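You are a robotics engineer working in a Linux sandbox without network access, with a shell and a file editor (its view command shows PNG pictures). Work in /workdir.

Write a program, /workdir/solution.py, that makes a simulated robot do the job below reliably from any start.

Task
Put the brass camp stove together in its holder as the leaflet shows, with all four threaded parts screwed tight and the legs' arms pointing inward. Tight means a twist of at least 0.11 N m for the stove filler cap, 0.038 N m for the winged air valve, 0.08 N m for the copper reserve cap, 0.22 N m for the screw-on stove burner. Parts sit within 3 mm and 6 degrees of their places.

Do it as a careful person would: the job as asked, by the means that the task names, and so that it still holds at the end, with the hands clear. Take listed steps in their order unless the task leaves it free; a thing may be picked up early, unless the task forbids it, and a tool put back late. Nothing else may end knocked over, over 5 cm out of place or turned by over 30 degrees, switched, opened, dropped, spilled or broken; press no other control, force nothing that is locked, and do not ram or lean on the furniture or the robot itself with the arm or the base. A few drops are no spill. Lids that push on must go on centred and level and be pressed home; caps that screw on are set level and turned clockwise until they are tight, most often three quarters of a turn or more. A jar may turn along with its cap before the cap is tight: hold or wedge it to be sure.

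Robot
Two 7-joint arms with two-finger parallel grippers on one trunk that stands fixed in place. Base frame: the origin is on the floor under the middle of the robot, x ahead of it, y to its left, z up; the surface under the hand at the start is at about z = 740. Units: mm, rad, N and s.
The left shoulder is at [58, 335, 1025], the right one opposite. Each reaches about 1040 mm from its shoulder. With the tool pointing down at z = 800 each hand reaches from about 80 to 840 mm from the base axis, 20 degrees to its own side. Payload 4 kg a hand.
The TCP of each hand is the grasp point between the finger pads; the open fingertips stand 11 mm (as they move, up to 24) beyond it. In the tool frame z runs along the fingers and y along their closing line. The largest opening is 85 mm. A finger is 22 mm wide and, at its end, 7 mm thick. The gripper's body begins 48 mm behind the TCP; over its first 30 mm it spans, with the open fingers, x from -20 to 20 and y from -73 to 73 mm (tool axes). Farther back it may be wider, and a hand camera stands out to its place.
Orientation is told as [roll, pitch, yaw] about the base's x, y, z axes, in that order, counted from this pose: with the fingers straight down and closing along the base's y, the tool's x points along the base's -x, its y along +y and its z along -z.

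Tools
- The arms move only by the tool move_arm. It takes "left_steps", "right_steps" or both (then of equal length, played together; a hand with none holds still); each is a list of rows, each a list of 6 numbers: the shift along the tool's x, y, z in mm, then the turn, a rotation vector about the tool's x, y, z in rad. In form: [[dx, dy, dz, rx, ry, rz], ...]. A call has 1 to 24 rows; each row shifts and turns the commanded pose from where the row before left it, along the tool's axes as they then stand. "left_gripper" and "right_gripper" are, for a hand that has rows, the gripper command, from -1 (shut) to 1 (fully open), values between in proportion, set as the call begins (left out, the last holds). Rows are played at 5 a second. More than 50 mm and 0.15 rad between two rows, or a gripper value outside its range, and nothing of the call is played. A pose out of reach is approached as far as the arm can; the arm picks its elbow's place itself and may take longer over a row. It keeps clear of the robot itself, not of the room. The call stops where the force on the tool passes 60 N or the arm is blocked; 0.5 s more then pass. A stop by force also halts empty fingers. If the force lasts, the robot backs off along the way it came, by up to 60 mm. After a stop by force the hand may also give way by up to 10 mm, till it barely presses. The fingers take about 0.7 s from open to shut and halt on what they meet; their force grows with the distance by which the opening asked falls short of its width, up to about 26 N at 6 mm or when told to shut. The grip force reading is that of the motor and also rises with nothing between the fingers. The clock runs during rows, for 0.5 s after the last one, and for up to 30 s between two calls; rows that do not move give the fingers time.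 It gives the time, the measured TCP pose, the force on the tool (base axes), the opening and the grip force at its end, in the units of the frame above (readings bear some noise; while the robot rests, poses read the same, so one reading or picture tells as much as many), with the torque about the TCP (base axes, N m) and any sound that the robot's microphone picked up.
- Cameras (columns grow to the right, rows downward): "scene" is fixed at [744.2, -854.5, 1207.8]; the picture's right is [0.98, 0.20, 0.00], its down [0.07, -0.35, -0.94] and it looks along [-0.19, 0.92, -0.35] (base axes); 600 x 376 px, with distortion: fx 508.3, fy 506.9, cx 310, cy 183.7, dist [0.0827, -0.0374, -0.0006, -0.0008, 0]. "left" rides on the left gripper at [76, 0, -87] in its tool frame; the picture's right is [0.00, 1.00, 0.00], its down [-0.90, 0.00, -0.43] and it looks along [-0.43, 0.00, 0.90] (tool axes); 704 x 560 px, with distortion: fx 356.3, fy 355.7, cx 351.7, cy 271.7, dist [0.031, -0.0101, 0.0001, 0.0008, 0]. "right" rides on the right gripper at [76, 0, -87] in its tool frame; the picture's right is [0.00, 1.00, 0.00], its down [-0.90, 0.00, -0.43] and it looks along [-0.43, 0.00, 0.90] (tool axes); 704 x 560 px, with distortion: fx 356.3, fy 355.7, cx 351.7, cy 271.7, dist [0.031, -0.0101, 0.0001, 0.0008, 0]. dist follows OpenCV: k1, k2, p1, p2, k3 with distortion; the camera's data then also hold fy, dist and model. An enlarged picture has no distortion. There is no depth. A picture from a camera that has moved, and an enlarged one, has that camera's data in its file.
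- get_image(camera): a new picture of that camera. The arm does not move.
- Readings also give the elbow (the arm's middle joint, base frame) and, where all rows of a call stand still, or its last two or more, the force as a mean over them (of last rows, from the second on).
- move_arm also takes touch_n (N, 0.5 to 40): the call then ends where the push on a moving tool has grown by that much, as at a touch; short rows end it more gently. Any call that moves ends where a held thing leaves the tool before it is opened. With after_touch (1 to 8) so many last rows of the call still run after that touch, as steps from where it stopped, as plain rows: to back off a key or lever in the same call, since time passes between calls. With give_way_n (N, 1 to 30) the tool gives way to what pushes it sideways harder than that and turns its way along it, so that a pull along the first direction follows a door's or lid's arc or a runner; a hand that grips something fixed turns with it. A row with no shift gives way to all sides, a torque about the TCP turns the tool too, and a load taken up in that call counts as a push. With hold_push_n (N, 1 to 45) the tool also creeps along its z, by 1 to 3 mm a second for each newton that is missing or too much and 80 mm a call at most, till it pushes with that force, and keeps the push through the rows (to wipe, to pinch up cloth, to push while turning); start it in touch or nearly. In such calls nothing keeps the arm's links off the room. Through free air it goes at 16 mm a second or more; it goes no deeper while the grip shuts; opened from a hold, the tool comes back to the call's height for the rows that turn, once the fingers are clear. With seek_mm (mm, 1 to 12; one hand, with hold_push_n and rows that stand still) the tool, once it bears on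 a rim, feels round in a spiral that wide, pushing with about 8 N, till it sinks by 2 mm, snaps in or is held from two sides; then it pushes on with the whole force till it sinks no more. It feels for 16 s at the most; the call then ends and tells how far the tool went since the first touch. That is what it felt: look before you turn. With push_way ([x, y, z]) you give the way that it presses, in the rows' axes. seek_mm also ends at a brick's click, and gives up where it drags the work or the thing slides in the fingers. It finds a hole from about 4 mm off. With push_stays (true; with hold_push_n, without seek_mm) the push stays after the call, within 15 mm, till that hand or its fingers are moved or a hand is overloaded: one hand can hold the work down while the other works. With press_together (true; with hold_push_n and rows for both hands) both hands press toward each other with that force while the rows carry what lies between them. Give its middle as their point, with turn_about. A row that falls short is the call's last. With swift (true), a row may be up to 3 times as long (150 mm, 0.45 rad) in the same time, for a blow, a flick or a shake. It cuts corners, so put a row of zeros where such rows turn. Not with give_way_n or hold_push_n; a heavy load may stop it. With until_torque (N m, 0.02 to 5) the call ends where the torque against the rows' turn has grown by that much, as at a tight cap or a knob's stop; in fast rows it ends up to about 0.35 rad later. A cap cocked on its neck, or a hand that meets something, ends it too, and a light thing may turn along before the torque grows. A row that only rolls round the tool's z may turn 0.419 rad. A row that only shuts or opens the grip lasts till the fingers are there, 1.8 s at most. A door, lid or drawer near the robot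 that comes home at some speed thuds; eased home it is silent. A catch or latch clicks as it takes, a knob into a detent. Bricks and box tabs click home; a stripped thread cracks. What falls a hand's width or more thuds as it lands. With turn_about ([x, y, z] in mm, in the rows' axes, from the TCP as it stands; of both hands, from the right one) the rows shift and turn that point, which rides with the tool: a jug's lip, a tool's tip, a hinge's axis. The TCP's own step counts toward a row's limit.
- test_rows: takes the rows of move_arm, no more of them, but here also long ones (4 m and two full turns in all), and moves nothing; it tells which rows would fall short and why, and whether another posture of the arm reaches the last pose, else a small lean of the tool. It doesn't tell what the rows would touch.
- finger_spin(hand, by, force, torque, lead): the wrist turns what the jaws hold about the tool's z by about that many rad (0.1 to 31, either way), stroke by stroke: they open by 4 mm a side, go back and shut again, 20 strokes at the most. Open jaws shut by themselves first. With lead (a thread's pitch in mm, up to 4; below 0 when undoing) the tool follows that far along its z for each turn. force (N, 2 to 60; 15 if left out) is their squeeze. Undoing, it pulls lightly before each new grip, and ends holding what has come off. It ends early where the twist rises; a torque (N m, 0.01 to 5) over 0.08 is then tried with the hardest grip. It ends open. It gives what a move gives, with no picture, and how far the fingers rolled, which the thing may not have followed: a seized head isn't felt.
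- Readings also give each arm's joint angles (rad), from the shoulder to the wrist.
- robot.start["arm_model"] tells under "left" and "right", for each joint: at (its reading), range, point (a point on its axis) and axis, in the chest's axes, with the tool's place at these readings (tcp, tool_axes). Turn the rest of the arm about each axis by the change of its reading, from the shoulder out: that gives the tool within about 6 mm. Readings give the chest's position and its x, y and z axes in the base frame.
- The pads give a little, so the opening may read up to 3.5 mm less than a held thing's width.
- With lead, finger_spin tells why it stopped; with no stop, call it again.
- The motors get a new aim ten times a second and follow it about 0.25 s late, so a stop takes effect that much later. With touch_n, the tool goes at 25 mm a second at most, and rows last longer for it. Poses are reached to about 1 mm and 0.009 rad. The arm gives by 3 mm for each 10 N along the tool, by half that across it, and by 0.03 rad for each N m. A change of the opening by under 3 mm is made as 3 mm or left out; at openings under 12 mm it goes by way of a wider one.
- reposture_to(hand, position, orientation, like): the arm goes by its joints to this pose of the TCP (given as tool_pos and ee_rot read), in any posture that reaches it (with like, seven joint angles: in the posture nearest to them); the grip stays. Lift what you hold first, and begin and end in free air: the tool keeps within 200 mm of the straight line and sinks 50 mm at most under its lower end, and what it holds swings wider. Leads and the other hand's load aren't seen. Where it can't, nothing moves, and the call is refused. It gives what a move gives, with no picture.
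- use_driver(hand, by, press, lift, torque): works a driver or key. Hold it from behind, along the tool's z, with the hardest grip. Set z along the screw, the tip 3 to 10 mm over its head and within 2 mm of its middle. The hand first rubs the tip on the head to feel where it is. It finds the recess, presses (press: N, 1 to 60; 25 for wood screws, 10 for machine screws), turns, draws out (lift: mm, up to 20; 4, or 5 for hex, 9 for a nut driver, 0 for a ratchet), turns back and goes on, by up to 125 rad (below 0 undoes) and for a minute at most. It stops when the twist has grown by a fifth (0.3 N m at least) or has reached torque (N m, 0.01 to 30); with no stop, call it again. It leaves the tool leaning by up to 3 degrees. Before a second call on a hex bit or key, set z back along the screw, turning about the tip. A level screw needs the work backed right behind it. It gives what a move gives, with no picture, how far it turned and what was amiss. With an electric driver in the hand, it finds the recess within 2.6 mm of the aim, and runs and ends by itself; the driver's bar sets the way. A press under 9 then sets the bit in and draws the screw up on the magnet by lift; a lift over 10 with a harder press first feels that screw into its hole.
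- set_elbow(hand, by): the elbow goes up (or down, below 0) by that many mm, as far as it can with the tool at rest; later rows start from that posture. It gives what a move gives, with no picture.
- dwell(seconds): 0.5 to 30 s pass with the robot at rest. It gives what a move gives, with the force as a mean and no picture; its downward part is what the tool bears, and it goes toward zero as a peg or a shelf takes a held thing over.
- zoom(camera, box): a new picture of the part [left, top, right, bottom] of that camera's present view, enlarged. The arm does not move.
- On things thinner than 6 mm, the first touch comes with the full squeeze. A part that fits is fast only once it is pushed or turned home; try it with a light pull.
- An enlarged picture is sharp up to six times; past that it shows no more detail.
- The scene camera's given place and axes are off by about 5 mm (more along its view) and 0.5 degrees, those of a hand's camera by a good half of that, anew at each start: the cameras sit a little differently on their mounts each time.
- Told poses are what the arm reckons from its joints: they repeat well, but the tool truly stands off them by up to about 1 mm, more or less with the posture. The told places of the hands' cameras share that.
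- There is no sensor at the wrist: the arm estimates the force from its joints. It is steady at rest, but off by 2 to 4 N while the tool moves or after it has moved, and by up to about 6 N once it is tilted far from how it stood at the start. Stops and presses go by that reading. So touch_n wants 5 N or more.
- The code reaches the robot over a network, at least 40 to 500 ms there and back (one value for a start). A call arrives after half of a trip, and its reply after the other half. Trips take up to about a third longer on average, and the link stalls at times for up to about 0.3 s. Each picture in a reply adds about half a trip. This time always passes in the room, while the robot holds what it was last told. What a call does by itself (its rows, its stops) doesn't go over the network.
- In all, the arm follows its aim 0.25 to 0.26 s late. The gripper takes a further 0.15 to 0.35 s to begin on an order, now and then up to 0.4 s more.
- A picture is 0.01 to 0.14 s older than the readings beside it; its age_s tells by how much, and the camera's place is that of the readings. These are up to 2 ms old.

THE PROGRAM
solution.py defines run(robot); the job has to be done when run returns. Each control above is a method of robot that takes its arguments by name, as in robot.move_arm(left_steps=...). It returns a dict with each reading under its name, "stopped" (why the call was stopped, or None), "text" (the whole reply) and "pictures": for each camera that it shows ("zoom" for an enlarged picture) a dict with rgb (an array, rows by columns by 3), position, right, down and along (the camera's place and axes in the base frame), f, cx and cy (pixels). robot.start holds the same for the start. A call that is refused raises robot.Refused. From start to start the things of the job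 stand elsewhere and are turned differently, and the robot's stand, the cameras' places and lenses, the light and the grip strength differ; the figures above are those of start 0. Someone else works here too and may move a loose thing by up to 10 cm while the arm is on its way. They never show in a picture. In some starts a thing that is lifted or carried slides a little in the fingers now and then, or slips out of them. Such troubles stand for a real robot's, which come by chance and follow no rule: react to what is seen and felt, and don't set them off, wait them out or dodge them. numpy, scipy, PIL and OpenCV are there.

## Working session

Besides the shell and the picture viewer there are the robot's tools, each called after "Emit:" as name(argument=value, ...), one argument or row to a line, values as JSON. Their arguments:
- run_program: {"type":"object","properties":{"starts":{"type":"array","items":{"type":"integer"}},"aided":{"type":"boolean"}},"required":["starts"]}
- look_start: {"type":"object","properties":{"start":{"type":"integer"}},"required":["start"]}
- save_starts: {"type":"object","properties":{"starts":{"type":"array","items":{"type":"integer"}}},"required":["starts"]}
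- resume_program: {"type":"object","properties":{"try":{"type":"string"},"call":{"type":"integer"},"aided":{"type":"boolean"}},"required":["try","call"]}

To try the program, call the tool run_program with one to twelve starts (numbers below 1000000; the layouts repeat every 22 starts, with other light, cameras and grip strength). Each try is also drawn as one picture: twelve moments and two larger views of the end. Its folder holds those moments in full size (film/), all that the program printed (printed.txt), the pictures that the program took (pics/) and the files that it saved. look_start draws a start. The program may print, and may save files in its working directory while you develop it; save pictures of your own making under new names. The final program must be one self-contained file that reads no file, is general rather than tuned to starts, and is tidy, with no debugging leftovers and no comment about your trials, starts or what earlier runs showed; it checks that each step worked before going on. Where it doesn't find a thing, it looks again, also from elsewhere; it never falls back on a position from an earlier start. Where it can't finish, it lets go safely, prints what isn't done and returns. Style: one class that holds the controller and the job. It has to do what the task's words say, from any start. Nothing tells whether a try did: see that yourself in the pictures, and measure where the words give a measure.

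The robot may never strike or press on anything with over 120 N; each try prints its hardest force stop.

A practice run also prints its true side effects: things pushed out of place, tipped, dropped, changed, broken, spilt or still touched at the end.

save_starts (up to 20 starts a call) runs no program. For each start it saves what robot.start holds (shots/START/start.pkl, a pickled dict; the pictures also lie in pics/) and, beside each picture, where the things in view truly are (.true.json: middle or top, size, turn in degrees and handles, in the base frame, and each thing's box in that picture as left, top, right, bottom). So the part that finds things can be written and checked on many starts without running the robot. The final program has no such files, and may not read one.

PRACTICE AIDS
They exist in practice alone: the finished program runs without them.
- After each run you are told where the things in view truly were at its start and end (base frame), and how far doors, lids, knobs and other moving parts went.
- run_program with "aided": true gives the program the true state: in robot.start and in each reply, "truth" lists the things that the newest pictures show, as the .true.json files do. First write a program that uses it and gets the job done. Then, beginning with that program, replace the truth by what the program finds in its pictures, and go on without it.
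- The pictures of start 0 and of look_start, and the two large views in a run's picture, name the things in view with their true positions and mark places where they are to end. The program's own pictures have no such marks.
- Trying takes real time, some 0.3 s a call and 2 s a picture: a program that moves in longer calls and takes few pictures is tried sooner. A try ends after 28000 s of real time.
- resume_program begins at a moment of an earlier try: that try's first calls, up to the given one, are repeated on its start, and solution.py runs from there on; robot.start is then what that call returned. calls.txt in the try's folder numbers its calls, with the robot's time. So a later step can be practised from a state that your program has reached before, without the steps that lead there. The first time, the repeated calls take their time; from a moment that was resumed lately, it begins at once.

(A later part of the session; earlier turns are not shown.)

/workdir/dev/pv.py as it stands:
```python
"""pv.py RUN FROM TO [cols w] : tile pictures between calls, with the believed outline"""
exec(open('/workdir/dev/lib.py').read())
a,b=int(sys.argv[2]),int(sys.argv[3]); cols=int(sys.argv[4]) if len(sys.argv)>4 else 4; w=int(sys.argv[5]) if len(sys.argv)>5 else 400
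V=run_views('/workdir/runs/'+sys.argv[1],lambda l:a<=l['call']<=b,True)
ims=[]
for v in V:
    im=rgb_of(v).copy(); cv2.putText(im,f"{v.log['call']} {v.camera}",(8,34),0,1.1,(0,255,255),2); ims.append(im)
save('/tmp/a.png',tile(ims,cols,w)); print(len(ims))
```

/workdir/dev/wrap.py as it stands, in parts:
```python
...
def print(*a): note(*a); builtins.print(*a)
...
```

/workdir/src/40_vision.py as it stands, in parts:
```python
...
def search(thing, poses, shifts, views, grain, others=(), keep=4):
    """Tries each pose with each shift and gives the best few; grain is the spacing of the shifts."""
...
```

```bash
cd /workdir; sed -n '/LAYDOWN/,$p' runs/037_start7/log.txt | cut -c1-175 | head -130
```

```text
 139   298  LAYDOWN [839.7  94.9 802.6]
Setback with the filler cap: it slipped in the fingers.
 142   302  RECOVER 0.0 31.6
 144   305 == filler cap real 810
hunt filler cap [([880, 100, 750], 0.3), ([764, 37, 830], 0.11)]
 159   327  found l [874.3  99.1 757.6] tilt 143.8 moved 20 [2, 0.66, 0.72, 0.89]
   truth {'name': 'stove filler cap', 'centre': [880.0, 100.0, 750.0], 'size': [26.0, 26.0, 22.0], 'yaw': 30.0, 'tilt': 143, 'foot_top_z': [731.0, 769.0]}
 159   327  plan l [593.6 -73.2 758.8] 141 cost 218 w 25 gap 6 lean 25/14 tip [ 3.1 -0.   6.6] 28s
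 168   352  reach: part moved [ 0.   1.3 -0.4] err [-0.7 -0.4 -0.5]
 170   355  picked 25.2
 174   363  held [-0.8 -0.   0.5] [ 0.1 -1.   0.1] 0.79 104
 177   370    touch=5 [598.9 -71.6 774.3] F [0.6 0.1 1.8] Mz 0.05 gap 25.2 r11 the force on the tool ch
 177   370  let go at [  11.  -171.7    9.1]
 179   372 == filler cap real 889
 185   379  found l [595.4 -77.5 758.5] tilt 144.4 moved 5 [2, 0.63, 0.69, 0.88]
   truth {'name': 'stove filler cap', 'centre': [589.0, -77.0, 750.0], 'size': [26.0, 26.0, 22.0], 'yaw': -178.0, 'tilt': 143, 'foot_top_z': [734.0, 767.0]}
 185   379  plan r [ 730.1 -213.5  759. ] 34 cost 117 w 25 gap 6 lean 49/61 tip [-4.   0.   7.3] 24s
 195   408  reach: part moved [0.8 2.2 1. ] err [ 0.1  0.7 -0.7]
 197   411  picked 25.6
 200   418  held [-0.2 -0.   0.9] [ 0.   1.4 -0.1] 0.79 162
 203   423    touch=5 [ 727.2 -227.1  775.4] F [-0.2 -0.4  1.8] Mz -0.1 gap 25.6 r9 the force on the tool ch
 203   423  let go at [ 207.1 -175.6   10. ]
 205   426 == filler cap real 947
 211   433  found r [ 734.4 -222.2  753. ] tilt 3.2 moved 11 [2, 0.49, 0.54, 0.9]
   truth {'name': 'stove filler cap', 'centre': [733.0, -222.0, 763.0], 'size': [26.0, 26.0, 22.0], 'yaw': -99.0, 'tilt': 0, 'foot_top_z': [752.0, 774.0]}
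 211   433  plan r seat 0 cost 23 w 25 gap 6 lean 3/0 tip [3. 0. 1.] 0s
 219   448  reach: part moved [-0.2  0.2  0.2] err [ 0.1 -0.4 -0.4]
 220   450    touch=5 [ 730.7 -221.3  776. ] F [-1.4  0.3  4.8] Mz 0.06 gap 37.2 
 222   453  picked 25.6
 226   458  held [-1.4 -0.   1.6] [-0.3 -3.3 -0.1] 0.72 226
 226   458  body [ 0.1  0.1 -0. ] -0.1 0.63 770
 231   465    touch=5 [673.7  22.8 845.6] F [-0.8  0.6  2.9] Mz -0.03 gap 25.6 
 231   465  let go at [ -0.  -46.1  71.1]
 233   468 == filler cap real 987
 240   475  body [ 0.1 -0.1 -0. ] 0.1 0.60 721
 240   475  found r [675.9  24.2 821. ] tilt 0.5 misfit [0.5 4.  0.5 0. ] [2, 0.77, 0.84, 0.96]
 248   486  reach: part moved [-0.4 -0.1  0.3] err [ 0.2  1.  -0.3]
 282   581    until=0.24 [675.3  25.4 841.6] F [1.1 0.1 0.7] Mz 0.22 gap 25.6 
 287   591    until=0.24 [675.3  24.8 842.2] F [0.1 0.9 0.2] Mz -0.14 gap 25.6 r2 the torque grew by the a
 292   597  borne 0.19 idle 0.0 open 0.03 [0.18, 0.39, 0.28, 0.22] 4
 293   598  tight? True
 293   598 == filler cap real 1082
 303   613  body [-0.2 -0.2  0. ] -0.1 0.51 898
 303   613  found r [675.1  24.4 816.3] tilt 0.7 misfit [ 0.4 -0.7  0.7  0. ] [3, 0.5, 0.53, 0.97]
 303   613 == reserve cap real 1095
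 309   624  found r [ 959.5 -142.1  740.8] tilt 2.0 moved 1 [2, 0.64, 0.7, 0.94]
   truth {'name': 'copper reserve cap', 'centre': [959.0, -143.0, 749.0], 'size': [23.0, 23.0, 18.0], 'yaw': 11.0, 'tilt': 0, 'foot_top_z': [740.0, 758.0]}
 309   624  plan r [587.  -75.8 740. ] 0 cost 51 w 23 gap 3 lean 42/40 tip [-10.1   0.   10.7] 19s
 318   647  reach: part moved [ 0.3 -0.2  0. ] err [-0.6  1.1  0.8]
 320   651  picked 22.8
 323   658  held [-0.1 -0.1  0.2] [-0.  -0.2 -0.1] 0.84 113
 326   664    touch=5 [580.9 -74.2 770.8] F [-1.1  0.5  2.1] Mz 0.15 gap 22.8 r10 the force on the tool ch
 326   664  let go at [   7.9 -178.2   -8.7]
 328   666 == reserve cap real 1150
 331   669 UNWIND None [1.323, 0.787, 0.812, 2.149, 0.34, -0.14, -1.176]
 336   689  found r [587.3 -75.3 739.6] tilt 2.6 moved 1 [2, 0.69, 0.75, 0.92]
   truth {'name': 'copper reserve cap', 'centre': [587.0, -76.0, 749.0], 'size': [23.0, 23.0, 18.0], 'yaw': 6.0, 'tilt': 0, 'foot_top_z': [740.0, 758.0]}
 336   689  plan l seat 0 cost 21 w 23 gap 6 lean 3/0 tip [-0.  -0.   1.7] 0s
 346   710  reach: part moved [ 1.  -0.1  0. ] err [-0.6  0.4 -1.1]
 347   712    touch=5 [587.6 -76.2 764.3] F [-0.7  0.8  3.5] Mz 0.07 gap 34.4 
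 349   714  picked 22.8
 353   720  held [ 0.8  0.  -0.4] [-0.   1.7  0. ] 0.72 186
 353   720  body [ 0.  -0.1  0. ] -0.2 0.65 747
 358   727    touch=5 [695.9 100.  844. ] F [-0.6 -0.9  0.9] Mz 0.09 gap 22.8 r7 the force on the tool ch
 358   727  let go at [-39.1  22.8  70.6]
 360   730 == reserve cap real 1195
 367   738  body [-0.1  0.2 -0. ] -0.0 0.60 743
 367   738  found l [695.6 100.2 819.1] tilt 0.6 misfit [0.3 3.9 0.6 0. ] [2, 0.68, 0.74, 0.79]
 373   749  reach: part moved [-0.1 -0.4  0.1] err [ 0.1 -0.1 -0. ]
 413   847    until=0.24 [696.  100.5 841.9] F [-0.1 -0.3 -0.2] Mz 0.46 gap 22.4 
 418   857    until=0.24 [694.6  99.7 841.9] F [-0.8 -0.4  0.9] Mz -0.18 gap 22.8 r2 the torque grew by the a
 423   862  borne 0.32 idle -0.05 open -0.08 [0.07, 0.35, 0.36, 0.24] 4
 424   864  tight? True
 424   864 == reserve cap real 1337
 431   871  body [ 0.1  0.1 -0. ] -0.2 0.63 662
 431   871  found l [695.6  99.9 814.8] tilt 0.4 misfit [ 0.2 -0.4  0.4  0. ] [2, 0.78, 0.85, 0.77]
 431   871 == air valve real 1345
 443   913  found r [ 700.4 -275.   750.9] tilt 112.6 moved 1 [3, 0.43, 0.45, 0.78]
   truth {'name': 'winged air valve', 'centre': [698.0, -267.0, 746.0], 'size': [25.0, 13.0, 21.0], 'yaw': -168.0, 'tilt': 114, 'foot_top_z': [736.0, 756.0]}
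 443   913  plan r [ 730.9 -208.8  756.8] 8 cost 75 w 25 gap 6 lean 38/68 tip [0.  0.4 6.3] 54s
 452   953  reach: part moved [ 1.3 -2.1  0.7] err [-1.1 -0.6 -1.5]
 453   955    touch=5 [ 697.9 -257.1  765.9] F [-2.2  0.8  5.7] Mz 0.25 gap 36.8 
 455   958  picked 24.8
 458   963  held [-0.2 -0.1 -0.1] [ 0.1 -0.5  0.3] 0.72 138
 461   970    touch=5 [ 728.2 -229.6  771.2] F [ 0.4 -2.   2.9] Mz 0.15 gap 24.8 
 461   970  let go at [ 206.2 -169.2    6.4]
 463   973 == air valve real 1499
 469   980  found r [ 733.7 -211.4  752.7] tilt 2.1 moved 4 [2, 0.51, 0.57, 0.9]
   truth {'name': 'winged air valve', 'centre': [733.0, -211.0, 762.0], 'size': [25.0, 13.0, 21.0], 'yaw': 170.0, 'tilt': 0, 'foot_top_z': [752.0, 773.0]}
 469   980  plan r seat 0 cost 23 w 25 gap 6 lean 5/5 tip [-0.  -0.6  8.5] 1s
 477   990  reach: part moved [-0.1 -0.2  0.1] err [ 0.5 -0.1 -0.3]
 479   993  picked 24.8
 483   998  held [-0.1 -0.   0.9] [-0.1  2.8  0.3] 0.64 188
 483   998  body [ 0.   0.1 -0. ] -0.1 0.68 672
 488  1005    touch=5 [675.5  24.8 866.9] F [0.1 1.8 0.8] Mz 0.02 gap 24.8 r6 the force on the tool ch
 488  1005  let go at [  0.2 -45.2  84.4]
 490  1008 == air valve real 1530
 497  1015  body [ 0.1  0.3 -0. ] 0.3 0.65 735
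 497  1015  found r [676.4  24.7 833.4] tilt 4.1 misfit [0.4 2.2 4.1 0. ] [2, 0.53, 0.58, 0.91]
 506  1028  reach: part moved [-1.  -0.   0.2] err [0.1 0.1 0.1]
 524  1062    until=0.24 [675.8  25.2 866.9] F [ 0.8 -0.1  0.2] Mz 0.04 gap 24.8 
 529  1072    until=0.24 [674.8  24.9 866.8] F [-0.6  0.3 -0.2] Mz 0.02 gap 24.8 
 530  1075    until=0.24 [675.2  25.  866.6] F [ 0.4  0.  -0.1] Mz 0.04 gap 24.8 
 531  1076    until=0.24 [675.1  25.5 866.3] F [1.4 0.7 0.8] Mz 0.08 gap 24.8 
 536  1086    until=0.24 [676.   23.9 866.7] F [ 1.2 -0.4  1.6] Mz 0.02 gap 24.8 
 537  1087    until=0.24 [675.4  24.6 866.7] F [0.8 0.4 1.1] Mz -0.02 gap 24.8 
 542  1097    until=0.24 [675.1  24.6 866.8] F [0.3 1.  0.5] Mz 0.05 gap 24.8 
 543  1099    until=0.24 [675.   25.1 866.5] F [0.5 1.9 0.4] Mz 0.09 gap 24.8 
 544  1101    until=0.24 [675.2  24.9 866.3] F [-0.5  1.3  1. ] Mz 0.02 gap 24.8 
 549  1110    until=0.24 [675.2  24.8 866.3] F [0.3 0.4 1.9] Mz -0.01 gap 25.2 r4 the torque grew by the a
 565  1128  borne 0.79 idle 0.13 open -0.03 [0.13, 0.17, 0.14, 0.15, 0.4, 0.76] 11
 567  1131  tight? True
 567  1131 == air valve real 1637
 576  1150  WEAK r [673.8  25.2 823.5] tilt 8.8 misfit [ 0.6 -7.7  8.8  0. ] [3, 0.45, 0.49, 0.94]
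hunt air valve [([673, 26, 837], 0.21), ([761, 61, 828], 0.15)]
 592  1192  body [-0.1 -0.1 -0. ] -0.1 0.64 721
 592  1192  found r [675.9  24.3 841. ] tilt 165.2 misfit [  1.6   9.8 165.2   0. ] [2, 0.49, 0.55, 0.92]
 600  1210  reach: part moved [ 2.4  2.7 -0.9] err [ 0.5  0.4 -0.3]
 603  1214    [678.5  26.3 876.4] F [-1.   0.5  1.9] Mz 0.07 gap 0.0 r2 the held thing left the 
 608  1221    [678.   27.1 876.4] F [-0.8  0.9  2.2] Mz 0.1 gap 0.0 r1 the held thing left the 
 649  1260  borne 0.06 idle 0.06 open -0.01 [0.07, 0.03, 0.05, 0.07, 0.08, 0.05] 42
 654  1267    [677.6  28.4 876.5] F [-1.   1.3  3.1] Mz 0.05 gap 0.0 r2 the held thing left the 
 660  1274    [678.4  27.3 876.5] F [-0.7  1.2  0.4] Mz 0.07 gap 0.0 r1 the held thing left the 
 700  1312  borne 0.00 idle 0.1 open -0.01 [0.06, 0.03, 0.07, 0.13, 0.1, -0.01] 42
 705  1320    [677.9  26.9 876.5] F [-0.6  1.2  1.8] Mz 0.09 gap 0.0 r2 the held thing left the 
 709  1325    [678.1  27.2 876.3] F [-0.1 -0.8  1.2] Mz 0.08 gap 0.0 r1 the held thing left the 
 751  1365  borne 0.01 idle 0.06 open 0.09 [0.05, 0.09, 0.14, 0.1, 0.14, 0.1] 42
 756  1373    [678.3  27.  876.6] F [-0.2 -0.8  1.5] Mz 0.02 gap 0.0 r3 the held thing left the 
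 765  1386    [678.1  27.1 876.2] F [-0.4  1.4  2.4] Mz 0.1 gap 0.0 r1 the held thing left the 
 803  1422  borne 0.04 idle 0.05 open 0.09 [0.07, 0.09, 0.08, 0.1, 0.12, 0.13] 42
```

```bash
cd /workdir; for s in 14 10 4; do echo == $s; tac runs/037_start$s/log.txt | sed '/LAYDOWN/q' | tac | cut -c1-200 | head -36; done; cat src/30_arm.py
```

```text
== 14
 913  1699  LAYDOWN [568.5 -23.1 918.1]
Setback with the windshield: it slipped in the fingers.
 916  1704  RECOVER 0.0 20.3
 918  1707 == windshield real 2209
 927  1720  WEAK l [595.1 -46.4 869.7] tilt 137.8 moved 55 [3, 0.07, 0.24, 0.08]
hunt windshield [([460, 82, 781], 0.57), ([473, 69, 781], 0.21)]
 944  1789  found l [434.9 106.9 780.9] tilt 90.1 moved 70 [2, 0.73, 0.79, 0.95]
   truth {'name': 'stove windshield', 'centre': [460.0, 82.0, 780.0], 'size': [58.0, 57.0, 70.0], 'yaw': -135.0, 'tilt': 90, 'foot_top_z': [742.0, 819.0]}
 944  1789  plan r [ 481.1 -145.3  740. ] 0 cost 59 w 58 gap 6 lean 35/55 tip [ 7.3 -0.  41.2] 2s
NO ROUTE right [ 419.4 -499.7 1059.7] [490.5  51.9 826.4] [25.  -0.6] False
Setback with the windshield: there is no clear way.
 945  1795  RECOVER 12.0 0.1
 945  1795 == windshield real 2347
 951  1806  found r [434.9 106.6 780.5] tilt 89.9 moved 1 [2, 0.8, 0.86, 0.95]
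   truth {'name': 'stove windshield', 'centre': [460.0, 82.0, 780.0], 'size': [58.0, 57.0, 70.0], 'yaw': -135.0, 'tilt': 90, 'foot_top_z': [742.0, 819.0]}
 951  1806  plan r [ 529.7 -197.1  743.2] 6 cost 62 w 58 gap 6 lean 20/64 tip [-7.4  0.  44.1] 2s
NO ROUTE right [540.2   3.  924.5] [481.8  60.2 834.1] [25.  -0.3] False
Setback with the windshield: there is no clear way.
 951  1806  RECOVER 12.0 0.0
 951  1806 == windshield real 2357
 957  1815  found r [434.7 106.4 780. ] tilt 90.0 moved 1 [2, 0.79, 0.84, 0.96]
   truth {'name': 'stove windshield', 'centre': [460.0, 82.0, 780.0], 'size': [58.0, 57.0, 70.0], 'yaw': -135.0, 'tilt': 90, 'foot_top_z': [742.0, 819.0]}
 957  1815  plan l [ 525.3 -193.3  743.2] 6 cost 73 w 58 gap 6 lean 20/64 tip [-6.5 -0.  44.4] 2s
NO ROUTE left [ 419.4  499.6 1060.9] [482.   59.7 835. ] [25.  -0.3] False
Setback with the windshield: there is no clear way.
 958  1822  RECOVER 12.0 0.0
 958  1822 == windshield real 2369
 964  1832  found l [435.2 106.5 781.4] tilt 89.9 moved 1 [2, 0.68, 0.72, 0.95]
   truth {'name': 'stove windshield', 'centre': [460.0, 82.0, 780.0], 'size': [58.0, 57.0, 70.0], 'yaw': -135.0, 'tilt': 90, 'foot_top_z': [742.0, 819.0]}
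 964  1832  plan l [ 525.3 -193.3  743.2] 6 cost 85 w 58 gap 6 lean 20/64 tip [-7.4 -0.  44.1] 3s
NO ROUTE left [491.2  51.3 912.7] [482.1  60.  834.1] [25.  -0.3] False
Setback with the windshield: there is no clear way.
 964  1832  RECOVER 12.0 0.1
 964  1832 == windshield real 2380
 970  1844  found l [435.  106.5 781.1] tilt 90.0 moved 0 [2, 0.69, 0.74, 0.95]
   truth {'name': 'stove windshield', 'centre': [460.0, 82.0, 780.0], 'size': [58.0, 57.0, 70.0], 'yaw': -135.0, 'tilt': 90, 'foot_top_z': [742.0, 819.0]}
== 10
 805  1329  LAYDOWN [470.5 103.1 856.5]
 806  1330    left_=0.8757327080890973 [470.1 104.4 916.5] F [-2.3  2.5  1.1] Mz -0.11 gap 80.0  heard: thud
Setback with the windshield: it slipped in the fingers.
 808  1334  RECOVER 0.0 26.0
 810  1336 == windshield real 1714
 819  1348  WEAK l [554.1  47.4 887.3] tilt 158.4 misfit [  4.9  72.1 158.4   0. ] [3, 0.07, 0.21, 0.13]
hunt windshield [([376, 99, 782], 0.57), ([277, 4, 768], 0.27)]
 835  1404  found l [407.7  82.4 781.3] tilt 90.0 moved 71 [2, 0.53, 0.57, 0.94]
   truth {'name': 'stove windshield', 'centre': [377.0, 99.0, 780.0], 'size': [58.0, 57.0, 70.0], 'yaw': -118.0, 'tilt': 90, 'foot_top_z': [746.0, 815.0]}
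 835  1404  plan l [412.1 -63.5 769. ] 90 cost 130 w 70 gap 6 lean 30/0 tip [ 7. -0. 35.] 9s
 844  1422  reach: part moved [0.3 0.5 0.4] err [ 0.5 -0.2  0.1]
 846  1426  picked 69.2
 849  1439  held [-0.2 -0.   0.6] [0.1 0.  0.2] 0.68 140
 852  1444    touch=5 [445.5 -75.9 779.2] F [-2.5  0.8  1.7] Mz -0.06 gap 69.2 r10 the force on the tool ch
 852  1444  let go at [ -20.9 -193.4   20.5]
 854  1446 == windshield real 1859
 864  1467  WEAK l [402.4 -81.  775.8] tilt 87.5 moved 21 [3, 0.11, 0.11, 0.97]
hunt windshield [([434, -106, 770], 0.47), ([206, 47, 769], 0.21)]
 880  1508  found l [401.2 -94.  769.7] tilt 90.2 moved 70 [2, 0.68, 0.72, 0.96]
   truth {'name': 'stove windshield', 'centre': [435.0, -106.0, 769.0], 'size': [58.0, 57.0, 70.0], 'yaw': -110.0, 'tilt': 90, 'foot_top_z': [732.0, 806.0]}
 880  1508  plan r [445.  -75.5 740. ] 0 cost 62 w 58 gap 6 lean 50/40 tip [ 7.7 -0.  40.8] 3s
NO ROUTE right [ 419.9 -499.3 1061.5] [ 485.9 -124.9  802.5] [25.  -0.3] False
Setback with the windshield: there is no clear way.
 881  1514  RECOVER 32.0 0.1
 881  1514 == windshield real 1935
 887  1523  found r [401.5 -94.7 770.1] tilt 90.1 moved 1 [2, 0.7, 0.75, 0.96]
   truth {'name': 'stove windshield', 'centre': [435.0, -106.0, 769.0], 'size': [58.0, 57.0, 70.0], 'yaw': -110.0, 'tilt': 90, 'foot_top_z': [732.0, 806.0]}
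 887  1523  plan r [445.  -75.5 740. ] 0 cost 59 w 58 gap 6 lean 40/50 tip [-7.7  0.  43.6] 2s
NO ROUTE right [403.1 -74.1 901.1] [ 481.3 -123.8  810.6] [25.  -0.2] False
Setback with the windshield: there is no clear way.
 887  1523  RECOVER 32.0 0.0
 887  1523 == windshield real 1944
 893  1530  found r [401.7 -94.9 770. ] tilt 90.1 moved 1 [2, 0.68, 0.73, 0.96]
   truth {'name': 'stove windshield', 'centre': [435.0, -106.0, 769.0], 'size': [58.0, 57.0, 70.0], 'yaw': -110.0, 'tilt': 90, 'foot_top_z': [732.0, 806.0]}
 893  1530  plan r [446.9 -78.8 743.2] 6 cost 75 w 58 gap 6 lean 25/59 tip [ 6.3 -0.  47. ] 3s
 902  1544  reach: part moved [-0.   0.2  0.9] err [-0.5 -0.2  1.1]
== 4
 830  1461  LAYDOWN [617.4 -34.  902.7]
Setback with the windshield: it slipped in the fingers.
 833  1466  RECOVER 0.0 15.1
 835  1468 == windshield real 1963
 844  1481  WEAK l [659.9  38.9 848. ] tilt 72.8 misfit [14.2 32.8 72.8  0. ] [3, 0.12, 0.22, 0.29]
hunt windshield [([527, -78, 770], 0.47), ([510, -96, 770], 0.21)]
 863  1544  found l [552.  -53.3 770.2] tilt 90.0 moved 70 [3, 0.59, 0.62, 0.97]
   truth {'name': 'stove windshield', 'centre': [527.0, -79.0, 769.0], 'size': [58.0, 57.0, 70.0], 'yaw': -44.0, 'tilt': 90, 'foot_top_z': [731.0, 807.0]}
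 863  1544  plan l [ 587.5 -122.1  740. ] 0 cost 91 w 58 gap 6 lean 25/65 tip [-6.3  0.  47. ] 2s
NO ROUTE left [527.8 -33.4 901.7] [ 500.3 -106.6  820.9] [25.  -0.5] False
Setback with the windshield: there is no clear way.
 863  1544  RECOVER 12.0 0.1
 863  1544 == windshield real 2070
 872  1561  found l [551.6 -53.8 769.6] tilt 90.0 moved 1 [3, 0.55, 0.57, 0.97, 'unsure']
   truth {'name': 'stove windshield', 'centre': [527.0, -79.0, 769.0], 'size': [58.0, 57.0, 70.0], 'yaw': -44.0, 'tilt': 90, 'foot_top_z': [731.0, 807.0]}
 872  1561  plan r [ 590.4 -124.6  743.2] 6 cost 93 w 58 gap 6 lean 45/39 tip [-5.7 -0.  44.3] 2s
 884  1588  reach: part moved [-0.7  0.4  0.8] err [ 0.3 -0.3 -0.2]
 886  1591  picked 57.3
 890  1604  held [ 0.4 -0.1  0.1] [0.  0.1 0.2] 0.97 210
 893  1609    touch=5 [ 590.8 -125.7  802.2] F [ 1.8  2.  -0.6] Mz 0.42 gap 57.3 r10 the force on the tool ch
 893  1609  let go at [  47.3 -161.    -5.2]
 895  1611 == windshield real 2128
 901  1617  found r [ 588.1 -123.1  739.4] tilt 0.2 moved 5 [2, 0.78, 0.84, 0.96]
   truth {'name': 'stove windshield', 'centre': [587.0, -123.0, 775.0], 'size': [58.0, 57.0, 70.0], 'yaw': -66.0, 'tilt': 0, 'foot_top_z': [740.0, 810.0]}
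 901  1617  plan r seat 0 cost 21 w 58 gap 6 lean 5/5 tip [ 0.8 -0.  41. ] 0s
 909  1625  reach: part moved [-0.6  0.2  0.1] err [-0.4 -0.1 -0.1]
 911  1629  picked 57.6
 915  1633  held [ 0.4 -0.1  0.6] [ 0.   0.4 -0. ] 0.64 381
 915  1633  body [ 0.1 -0.2 -0. ] 0.1 0.64 576
 920  1642    touch=5 [669.5  21.8 875.6] F [-2.   2.3  0.5] Mz 0.11 gap 57.6 r22 the force on the tool ch
 920  1642  let go at [-0.8 -0.3 65.8]
 922  1644 == windshield real 2163
 929  1652  body [ 0.2 -0.2  0. ] -0.0 0.63 969
 929  1652  found r [671.2  22.  814.8] tilt 0.1 misfit [ 0.8 -0.4  0.1  0. ] [2, 0.82, 0.89, 0.67]
Stopped: UNTIL.
 929  1652  RECOVER 69.9 0.0


# ---------------------------------------------------------------- the arms and hands

SIDES = {"left": 1, "right": -1}
CAMERAS = (*SIDES, "scene")
UPPER_ARM, FOREARM, WRIST_TO_TCP = 420.8, 314.3, 309.5
POINTING_DOWN = frame(axes=np.diag([-1.0, 1, -1]))
CAMERA = frame((76, 0, -87), np.array([[0, -.9026, -.4305], [1, 0, 0], [0, -.4305, .9026]]))
FULL_OPENING = 85.3
ELBOW_SWING = .3
PAD_LENGTH = 37.5


def shoulder(hand):
    return np.array([60, 330 * SIDES[hand], 1024.7])


def attitude(yaw, pitch=0.0, at=(0, 0, 0)):
    return frame(at) @ turned(Z, yaw) @ turned(Y, pitch) @ POINTING_DOWN


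def fingertip(opening):
    """How far the fingertips stand beyond the TCP; the fingers swing on links."""
    return -32.6 + np.sqrt(57.15 ** 2 - (opening / 2 - 5.1) ** 2)


def zyz(axes):
    return (np.arctan2(axes[..., 1, 2], axes[..., 0, 2]), np.arccos(np.clip(axes[..., 2, 2], -1, 1)),
            np.arctan2(axes[..., 2, 1], -axes[..., 2, 0]))


def posture(hand, poses, swing=ELBOW_SWING):
    """The arm for a stack of tool poses, with its elbow up and swung outward."""
    side, root = SIDES[hand], shoulder(hand)
    wrist = poses[:, :3, 3] - WRIST_TO_TCP * poses[:, :3, 2]
    span = np.linalg.norm(wrist - root, axis=1, keepdims=True)
    out = unit(wrist - root)
    up = unit(Z - out * out[:, 2:])
    up = up * np.cos(swing) + np.cross(up, out) * side * np.sin(swing)
    bend = np.clip((UPPER_ARM ** 2 + span ** 2 - FOREARM ** 2) / (2 * UPPER_ARM * span), -1, 1)
    upper = bend * out + np.sqrt(1 - bend ** 2) * up
    elbow = root + UPPER_ARM * upper
    lower, hinge = unit(wrist - elbow), np.cross(up, out)
    forearm = np.stack([np.cross(hinge, lower), hinge, lower], -1)
    a1, a2, a3 = zyz(np.stack([np.cross(hinge, upper), hinge, upper], -1))
    a4 = np.arccos(np.clip((upper * lower).sum(1), -1, 1))
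    a5, a6, a7 = zyz(forearm.transpose(0, 2, 1) @ poses[:, :3, :3] * [-1, -1, 1])
    span = span[:, 0]
    forward = (upper * unit(out * [1, 1, 0])).sum(1)
    slack = np.min([(731 - span) / 100, (span - 270) / 100, 2.9 - abs(a5), a6 - .2, 1.97 - a6, 2.92 - abs(a7),
                    4 * (forward - .12), (wrist[:, 0] - 150) / 100, (wrist[:, 1] * side + 220) / 100], axis=0)
    return Record(joints=np.c_[-side * a1, a2, side * a3, a4, side * a5, a6, side * a7], slack=slack, wrist=wrist,
                  span_room=(731 - span) / 100, elbow=elbow, forearm=forearm, wrist_angles=np.c_[a5, a6, a7])


def sweep(hand, start, goal, by_joints):
    """Tool poses from start to goal; by_joints, the wrist turns the way its joints' ranges allow."""
    ends = posture(hand, np.array([start, goal]))
    turn = np.linalg.norm(np.diff(ends.wrist_angles, axis=0)) if by_joints else turn_size(start, goal)
    poses = between(start, goal, int(max(gap_between(start, goal) / 12, turn / .068)) + 1)
    if by_joints:
        wrists = np.zeros_like(poses)
        wrists[:, :3, 3] = np.linspace(*ends.wrist, len(poses))
        bends = Rotation.from_euler("ZYZ", np.linspace(*ends.wrist_angles, len(poses))).as_matrix()
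        poses[:, :3, :3] = posture(hand, wrists).forearm @ bends * [-1, -1, 1]
    return poses


def hand_solids(opening):
    """What of the hand can hide things from a camera, in the tool frame."""
    half, tip = opening / 2, fingertip(opening)
    solids = [box((-16, 16), (-40, 40), (-100, -51)), tube(45, -330, -100)]
    for side in (1, -1):
        links = [(half + 1, tip - 37), (6, -81), (62, -90), (half + 33, tip - 46), (half + 14, tip - 37)]
        solids += [box((-11.4, 11.4), (side * (half + .3), side * (half + 7.5)), (tip - PAD_LENGTH, tip + .6)),
                   box((-8, 8), (side * (half + 6), side * (half + 14)), (tip - PAD_LENGTH, tip - 5)),
                   prism(links, -20, 20, pose=frame(axes=np.c_[side * Y, Z, side * X]))]
    return solids


def hand_balls(opening):
    """Rows of centre and radius that fill the hand and wrist, in the tool frame."""
    half, tip = opening / 2, fingertip(opening)

    def grid(xs, ys, zs, radius):
        return [(x, y, z, radius) for x in xs for y in ys for z in zs]

    balls = grid([0], [0], range(-135, -330, -30), 50) + grid([0], (-20, 0, 20), (-75, -100), 25)
    balls += grid((55, 82), [0], [-102], 25) + grid([-42], (-10, 10), (-92, -110), 22)
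    balls += grid([60], (-34, -12, 12, 34), [-153], 27)
    for side in (1, -1):
        balls += grid(np.linspace(-11, 11, 5), side * (half + np.array([0, 7])), tip - np.array([0, 4, 9, 15]), 0)
        balls += grid((-7.5, 0, 7.5), [side * (half + 3.5)], tip - np.arange(19, 38, 5), 3.5)
        balls += grid((-4, 4), [side * (half + 9.5)], tip - np.arange(10, 38, 6), 4)
        for a, b in (((half + 9, tip - 45), (13, -81)), ((half + 25, tip - 50), (60, -82))):
            balls += [(x, side * y, z, 10) for x in (-11, 0, 11) for y, z in np.linspace(a, b, 5)]
    return np.array(balls)


def clearance(hand, poses, balls, solids, limit=25.0):
    """For each tool pose, the least room between the arm with its balls and the table or the solids."""
    arm = posture(hand, poses)
    forearm = arm.wrist[:, None] + np.linspace(.12, 1, 8)[:, None] * (arm.elbow - arm.wrist)[:, None]
    centres = np.concatenate([balls[:, :3] @ poses[:, :3, :3].transpose(0, 2, 1) + poses[:, None, :3, 3], forearm], 1)
    radii = np.r_[balls[:, 3], np.linspace(60, 95, 8)]
    room = np.minimum((centres[..., 2] - radii).min(1, initial=1e4) - TABLE, limit)
    groups = np.arange(0, len(radii), 12)
    low = np.minimum.reduceat(centres - radii[:, None], groups, 1)
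    high = np.maximum.reduceat(centres + radii[:, None], groups, 1)
    for s in solids:
        middle = apply(s.pose, Z * sum(s.z) / 2)
        extent = np.abs(s.pose[:3, 2]) * (s.z[1] - s.z[0]) / 2 + s.radius * np.linalg.norm(s.pose[:3, :2], axis=1)
        apart = np.maximum(low - (middle + extent), middle - extent - high).max(2)
        pose, group = np.nonzero(apart < room[:, None])
        if len(pose):
            ball = np.minimum(groups[group, None] + np.arange(12), len(radii) - 1)
            np.minimum.at(room, pose, (distance([s], centres[pose[:, None], ball]) - radii[ball]).min(1))
    return room


def load_balls(kind, in_hand):
    """Balls without radius on the edges and the round walls of a held part, in the tool frame."""
    flanks = kind.shape.flanks[:, None]
    walls = (flanks[..., :3] + flanks[..., 6:] * circle(17)).reshape(-1, 3)
    points = np.vstack([each[::len(each) // 120 + 1] for each in (kind.shape.points, walls)])
    return np.c_[apply(in_hand, points), np.zeros(len(points))]


def parking(hand):
    return attitude(60 * SIDES[hand], 0, (420, 500 * SIDES[hand], 1060))


def raised(hand, poses, lift):
    """The poses lifted by so much and moved toward or away from the shoulder as far as the arm's reach demands."""
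    out = poses[..., :3, 3] - WRIST_TO_TCP * poses[..., :3, 2] - shoulder(hand)
    level, height = np.linalg.norm(out[..., :2], axis=-1), out[..., 2] + lift
    nearest = 72 + np.sqrt(np.maximum(FOREARM ** 2 - (405 - height) ** 2, 0))
    farthest = np.sqrt(np.maximum(725 ** 2 - height ** 2, 0))
    poses = poses.copy()
    poses[..., :3, 3] += Z * lift + unit(out * [1, 1, 0]) * (np.clip(level, nearest, farthest) - level)[..., None]
    return poses


def stride(a, b):
    """About how far the hand's parts move between poses."""
    return np.maximum(gap_between(a, b), 175 * turn_size(a, b))


def lifted_way(hand, line, balls, solids, margin, strain, loaded):
    """The best way along a line of tool poses that rises above it where there is more room, or None.

    It keeps the margin to the solids and uses up so much strain of the arm's reserve in reach.
    A load is carried low and slowly, so that it comes to no harm if it slips.
    """
    lifts = np.arange(0, max(1100 - line[:, 2, 3].min(), 30), 12)
    poses = np.concatenate([raised(hand, line, lift) for lift in lifts])
    index = np.arange(len(poses)).reshape(len(lifts), -1)
    here, there = index[0, [0, -1]]
    poses[[here, there]] = line[[0, -1]]
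    arm, room = posture(hand, poses), clearance(hand, poses, balls, solids, 60)
    needed = np.minimum(*(room[end] - .5 + margin / 90 * stride(poses, poses[end]) for end in (here, there)))
    good = (room > np.minimum(needed, margin)) & (arm.slack + strain > min(0, arm.slack[[here, there]].min() - .05))
    toll = 1 + ((22 if loaded else 35) / np.maximum(room, 3)) ** 3 + loaded * (poses[:, 2, 3] - TABLE) / 100
    a, b = np.hstack([(one.ravel(), other.ravel()) for one, other in (
        (index[:, :-1], index[:, 1:]), (index[:-1], index[1:]),
        (index[:-1, :-1], index[1:, 1:]), (index[1:, :-1], index[:-1, 1:]))])
    joined = good[a] & good[b] & (abs(arm.wrist_angles[a] - arm.wrist_angles[b]).max(1) < .25)
    a, b = a[joined], b[joined]
    graph = sparse.csr_matrix(((stride(poses[a], poses[b]) + .1) * (toll[a] + toll[b]), (a, b)), (len(poses),) * 2)
    onward = csgraph.dijkstra(graph, False, there, return_predecessors=True)[1]
    way = [poses[here]]
    while here != there:
        if onward[here] < 0:
            return None
        ahead = poses[onward[here]]
        if gap_between(way[-1], ahead) > np.clip(.8 * room[here], 17.5, 25 if loaded else 48) \
                or turn_size(way[-1], ahead) > .145:
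            way.append(poses[here])
        here = onward[here]
    return [*way[1:], poses[there]]


def route(hand, start, goal, balls, solids, loaded):
    """Poses from start to goal that keep the arm in reach and clear of the solids, or None."""
    if clearance(hand, goal[None], balls, solids)[0] < 0:
        return None
    back = frame((0, 0, -70))
    middle = (start + goal)[:3, 3] / 2
    detours = [[], [start @ back, goal @ back]]
    detours += [[start @ back, attitude(yaw, 0, at), goal @ back]
                for at in (middle, (520, 80 * SIDES[hand], middle[2])) for yaw in (0, 90, 270, 180)]
    for care, detour, by_joints in itertools.product(((14, 0), (6, .06), (3, .15)), detours, (False, True)):
        stops = [start, *detour, goal]
        line = np.concatenate([sweep(hand, a, b, by_joints) for a, b in zip(stops, stops[1:])])
        if abs(np.diff(posture(hand, line).wrist_angles, axis=0)).max() < 1:
            way = lifted_way(hand, line, balls, solids, *care, loaded)
            if way:
                return way
    return None


def effort(hand, poses, start):
    """About how many seconds it takes to get to each pose."""
    winding = abs(posture(hand, poses).wrist_angles - posture(hand, start[None]).wrist_angles).max(1)
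    return np.max([gap_between(start, poses) / 150, turn_size(start, poses) / .5, winding / .5], axis=0)


def standpoints(hand, point, backs, balls, solids, lowest):
    """Free tool poses that point at the point from these distances."""
    leans = [np.eye(4)] + [turned(Z, at) @ turned(Y, tilt) @ turned(Z, -at)
                           for tilt in (20, 40) for at in range(0, 360, 45)]
    poses = np.array([frame(point) @ lean @ attitude(yaw) @ frame((0, 0, -back))
                      for lean in leans for yaw in range(0, 360, 30) for back in backs])
    poses = poses[(posture(hand, poses).slack > .15) & (poses[:, 2, 3] > lowest)]
    return poses[clearance(hand, poses, balls, solids) > 20]


def pick_standpoints(hand, poses, start, points, solids, count, twist=0.0, axis=Z):
    """Some poses near each other that show the points from different sides, none of them square to the axis.

    With twist, the poses are also differently turned.
    """
    if not len(poses):
        return []
    eyes = (poses @ CAMERA)[:, :3, 3]
    sights = unit(eyes - points.mean(0))
    rays = np.repeat(eyes, len(points), 0)
    covered = hidden(solids, np.tile(points, (len(eyes), 1)), rays).reshape(len(eyes), -1).mean(1)
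    cost = 30 * covered + 25 * np.maximum(.72 - sights[:, 2], 0) + np.linalg.norm(eyes - points.mean(0), axis=1) / 60
    cost += 25 * np.maximum(.5 - abs(sights @ axis), 0)
    sights = np.c_[sights, twist * poses[:, :3, 0]]
    apart, chosen = np.full(len(poses), .85 + twist), []
    for _ in range(count):
        best = np.argmin(cost + effort(hand, poses, chosen[-1] if chosen else start) - 16 * apart)
        chosen.append(poses[best])
        apart = np.minimum(apart, np.linalg.norm(sights - sights[best], axis=1))
    return chosen
```

```bash
cd /workdir; export OMP_NUM_THREADS=1 OPENBLAS_NUM_THREADS=1; sed -n '/ 803  1422/,$p' runs/037_start7/log.txt | grep -v "held thing left\|borne" | cut -c1-175 | head -70; python dev/pv.py 037_start7 567 600 4 400
```

```text
1034  1678  tight? True
1034  1678 == air valve real 2197
1044  1696  body [0. 0. 0.] 0.0 0.15 855
1044  1696  found r [682.1  24.2 832.1] tilt 5.2 misfit [6.  0.9 5.2 0. ] [3, 0.42, 0.46, 0.96]
1052  1715  reach: part moved [-1.6  0.9 -0. ] err [-0.4 -0.3  0.7]
1055  1719    until=0.24 [679.7  24.5 867.5] F [-1.8 -0.5 -0.5] Mz -0.09 gap 25.6 r2 the torque grew by the a
1085  1754    until=0.24 [681.3  26.  866.6] F [-1.   0.  -0.4] Mz 0.0 gap 12.8 r5 the torque grew by the a
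1106  1780  tight? True
1106  1780 == air valve real 2323
1113  1788  body [0. 0. 0.] 0.0 0.18 745
1113  1788  found r [683.5  21.4 832. ] tilt 22.7 misfit [ 5.9  0.8 22.7  0. ] [2, 0.51, 0.56, 0.96]
1114  1798 UNWIND None [0.506, 1.274, 0.344, 0.035, -0.365, 1.827, 0.091]
1117  1811 UNWIND None [0.515, 1.285, 0.15, 0.04, -0.141, 1.815, 0.115]
Setback with the air valve: the arm did not get there.
1120  1824  RECOVER 34.8 0.1
1120  1824 == air valve real 2358
1131  1848  body [0. 0. 0.] 0.0 0.17 907
1131  1848  found r [680.7  26.4 835.4] tilt 4.5 misfit [5.6 4.2 4.5 0. ] [3, 0.49, 0.53, 0.95]
1132  1865 UNWIND None [0.522, 1.269, 0.304, 0.038, -0.311, 1.833, 0.108]
1135  1878 UNWIND None [0.524, 1.276, 0.103, 0.038, -0.103, 1.822, 0.133]
Setback with the air valve: the arm did not get there.
1138  1893  RECOVER 34.8 0.1
1138  1893 == air valve real 2425
1145  1900  body [0. 0. 0.] 0.0 0.18 749
1145  1900  found r [681.   26.1 835.2] tilt 4.3 misfit [5.7 4.  4.3 0. ] [2, 0.55, 0.62, 0.93]
Stopped: the air valve could not be brought onto its seat.
1145  1900  RECOVER 34.8 0.0
Not done: seating the air valve, seating the spirit cup, seating the burner, seating the inner flame cap, seating the outer flame cap, seating the windshield, seating the leg,
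calls 1146 real 2434 sim 1904.6
10
```

View /tmp/a.png

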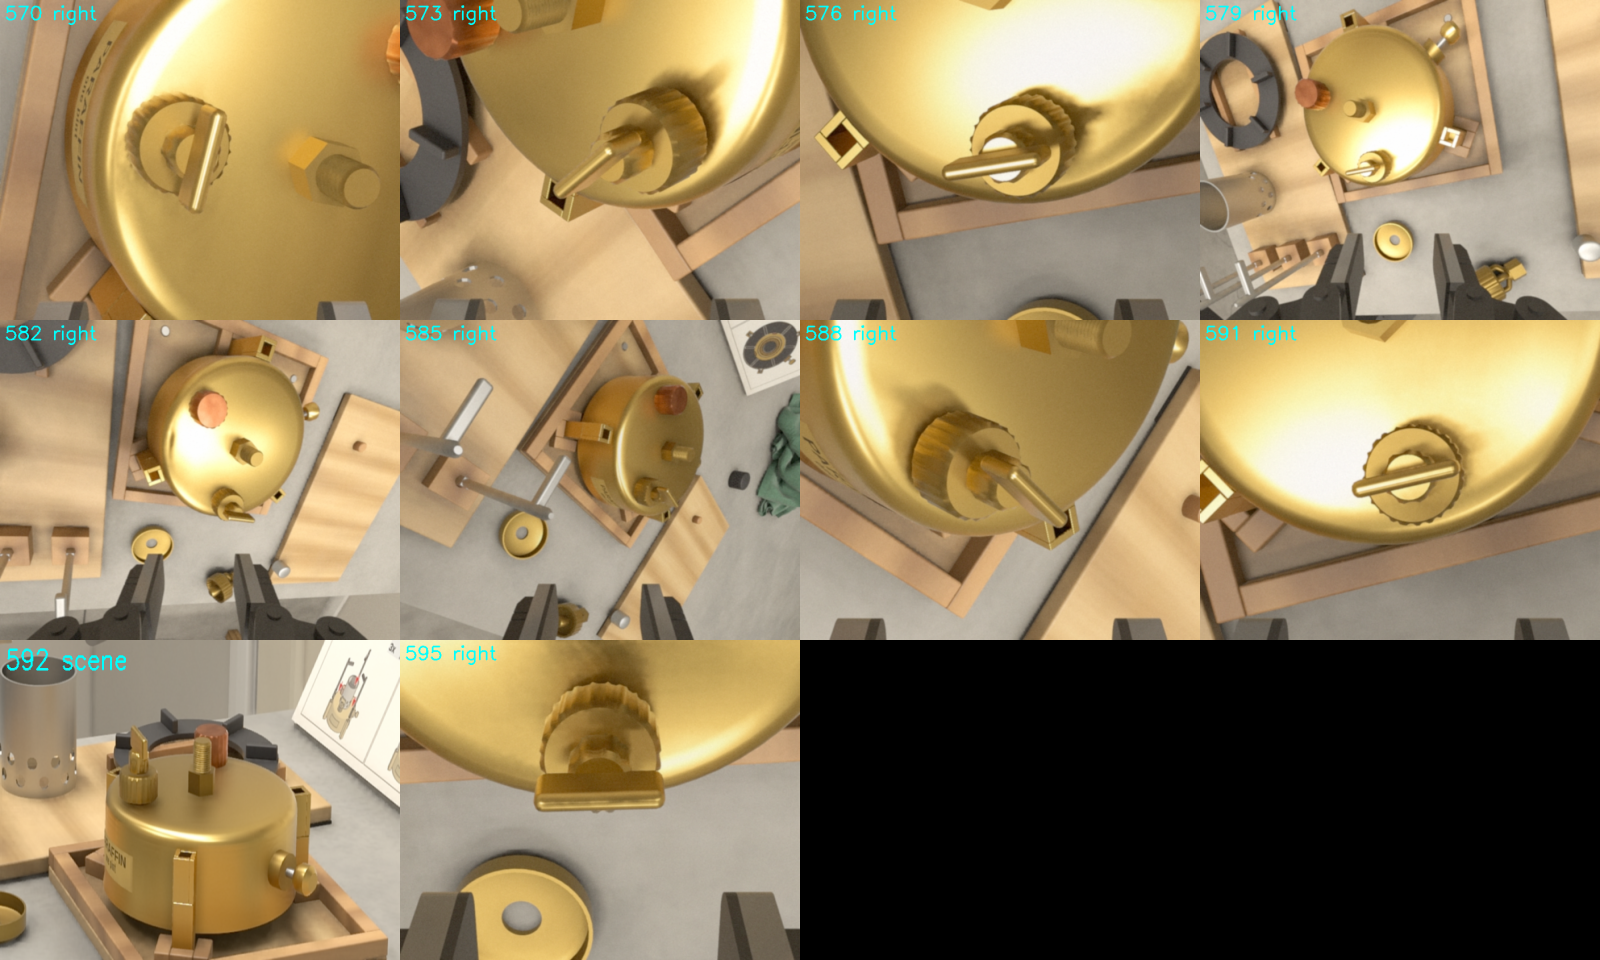

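```bash
cd /workdir; export OMP_NUM_THREADS=1 OPENBLAS_NUM_THREADS=1; for n in "air valve" "filler cap" "reserve cap" "burner"; do echo "== $n"; for f in runs/02[5-9]_*/log.txt runs/03*/log.txt; do grep -A4 "tight? " $f | grep -A3 "== $n" | grep -E "found|WEAK" | head -1 | sed "s|^|${f:5:12} |"; done | sed -E 's/ +[0-9]+ +[0-9]+ +(found|WEAK) . \[[^]]*\]//' | awk '{print}' > "/tmp/v_${n// /_}.txt"; wc -l < "/tmp/v_${n// /_}.txt"; python3 - "/tmp/v_${n// /_}.txt" <<'E'
import sys,re
R=[]
for l in open(sys.argv[1]):
    m=re.search(r'\[(\d), ([\d.]+), ([\d.]+)',l); R.append((float(m[2]),l.strip()))
for s,l in sorted(R)[:9]: print('  ',l)
E
done
```

```text
== air valve
40
   037_start7/l tilt 8.8 misfit [ 0.6 -7.7  8.8  0. ] [3, 0.45, 0.49, 0.94]
   025_start7/l tilt 0.9 misfit [ 0.9 -0.5  0.9  0. ] [2, 0.48, 0.54, 0.92]
   036_start3/l tilt 1.2 misfit [ 0.3 -0.5  1.2  0. ] [2, 0.49, 0.54, 0.86]
   037_start10/ tilt 2.2 misfit [ 0.5 -0.3  2.2  0. ] [2, 0.5, 0.56, 0.9]
   025_start28/ tilt 1.8 misfit [ 0.4 -0.2  1.8  0. ] [2, 0.51, 0.57, 0.94]
   026_start35/ tilt 4.7 misfit [ 0.7 -0.5  4.7  0. ] [2, 0.51, 0.57, 0.94]
   031_start53/ tilt 4.6 misfit [ 0.5 -0.5  4.6  0. ] [2, 0.52, 0.58, 0.87]
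   037_start11/ tilt 0.9 misfit [ 0.4 -0.3  0.9  0. ] [3, 0.52, 0.56, 0.94]
   037_start13/ tilt 0.9 misfit [ 0.3 -0.7  0.9  0. ] [2, 0.52, 0.57, 0.95]
== filler cap
44
   037_start7/l tilt 0.7 misfit [ 0.4 -0.7  0.7  0. ] [3, 0.5, 0.53, 0.97]
   025_start36/ tilt 0.7 misfit [ 0.1 -0.2  0.7  0. ] [2, 0.55, 0.6, 0.96]
   037_start11/ tilt 0.9 misfit [ 0.3 -0.6  0.9  0. ] [2, 0.58, 0.63, 0.96]
   025_start11/ tilt 1.8 misfit [1.5 0.5 1.8 0. ] [2, 0.64, 0.7, 0.95]
   037_start4/l tilt 1.2 misfit [ 0.1 -0.2  1.2  0. ] [2, 0.65, 0.7, 0.96]
   031_start56/ tilt 1.0 misfit [0.1 0.1 1.  0. ] [2, 0.66, 0.72, 0.96]
   031_start46/ tilt 0.8 misfit [ 0.1 -0.5  0.8  0. ] [2, 0.68, 0.75, 0.96]
   036_start12/ tilt 0.7 misfit [ 0.3 -0.8  0.7  0. ] [2, 0.69, 0.75, 0.95]
   036_start9/l tilt 0.5 misfit [0.4 0.6 0.5 0. ] [2, 0.69, 0.75, 0.96]
== reserve cap
42
   037_start4/l tilt 1.2 misfit [0.1 0.4 1.2 0. ] [2, 0.61, 0.67, 0.72]
   025_start19/ tilt 0.6 misfit [0.4 0.6 0.6 0. ] [2, 0.63, 0.69, 0.83]
   036_start9/l tilt 0.6 misfit [ 0.1 -0.4  0.6  0. ] [2, 0.64, 0.69, 0.77]
   037_start0/l tilt 0.6 misfit [0.3 0.4 0.6 0. ] [2, 0.67, 0.73, 0.79]
   037_start8/l tilt 0.9 misfit [0.5 0.3 0.9 0. ] [2, 0.68, 0.74, 0.79]
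   031_start47/ tilt 1.0 misfit [0.2 0.4 1.  0. ] [2, 0.69, 0.75, 0.82]
   037_start11/ tilt 0.2 misfit [ 0.6 -0.9  0.2  0. ] [2, 0.69, 0.75, 0.69]
   025_start11/ tilt 0.8 misfit [0.7 0.8 0.8 0. ] [2, 0.7, 0.76, 0.75]
   025_start36/ tilt 0.4 misfit [0.6 0.4 0.4 0. ] [2, 0.71, 0.78, 0.69]
== burner
36
   036_start12/ tilt 1.2 misfit [ 1.3 -1.2  1.2  0. ] [2, 0.5, 0.54, 0.94]
   025_start11/ tilt 1.8 misfit [1.1 0.1 1.8 0. ] [2, 0.57, 0.62, 0.92]
   031_start44/ tilt 0.1 misfit [ 0.3 -0.4  0.1  0. ] [2, 0.6, 0.65, 0.94]
   037_start11/ tilt 1.0 misfit [0.6 0.3 1.  0. ] [2, 0.6, 0.65, 0.94]
   031_start45/ tilt 0.3 misfit [ 0.1 -0.1  0.3  0. ] [2, 0.61, 0.66, 0.94]
   036_start9/l tilt 0.7 misfit [ 0.2 -0.   0.7  0. ] [2, 0.61, 0.66, 0.94]
   025_start19/ tilt 0.3 misfit [ 0.1 -0.2  0.3  0. ] [2, 0.64, 0.7, 0.87]
   031_start57/ tilt 0.5 misfit [ 0.1 -0.1  0.5  0. ] [2, 0.64, 0.69, 0.9]
   026_start35/ tilt 0.2 misfit [ 0.4 -0.2  0.2  0. ] [2, 0.65, 0.71, 0.92]
```

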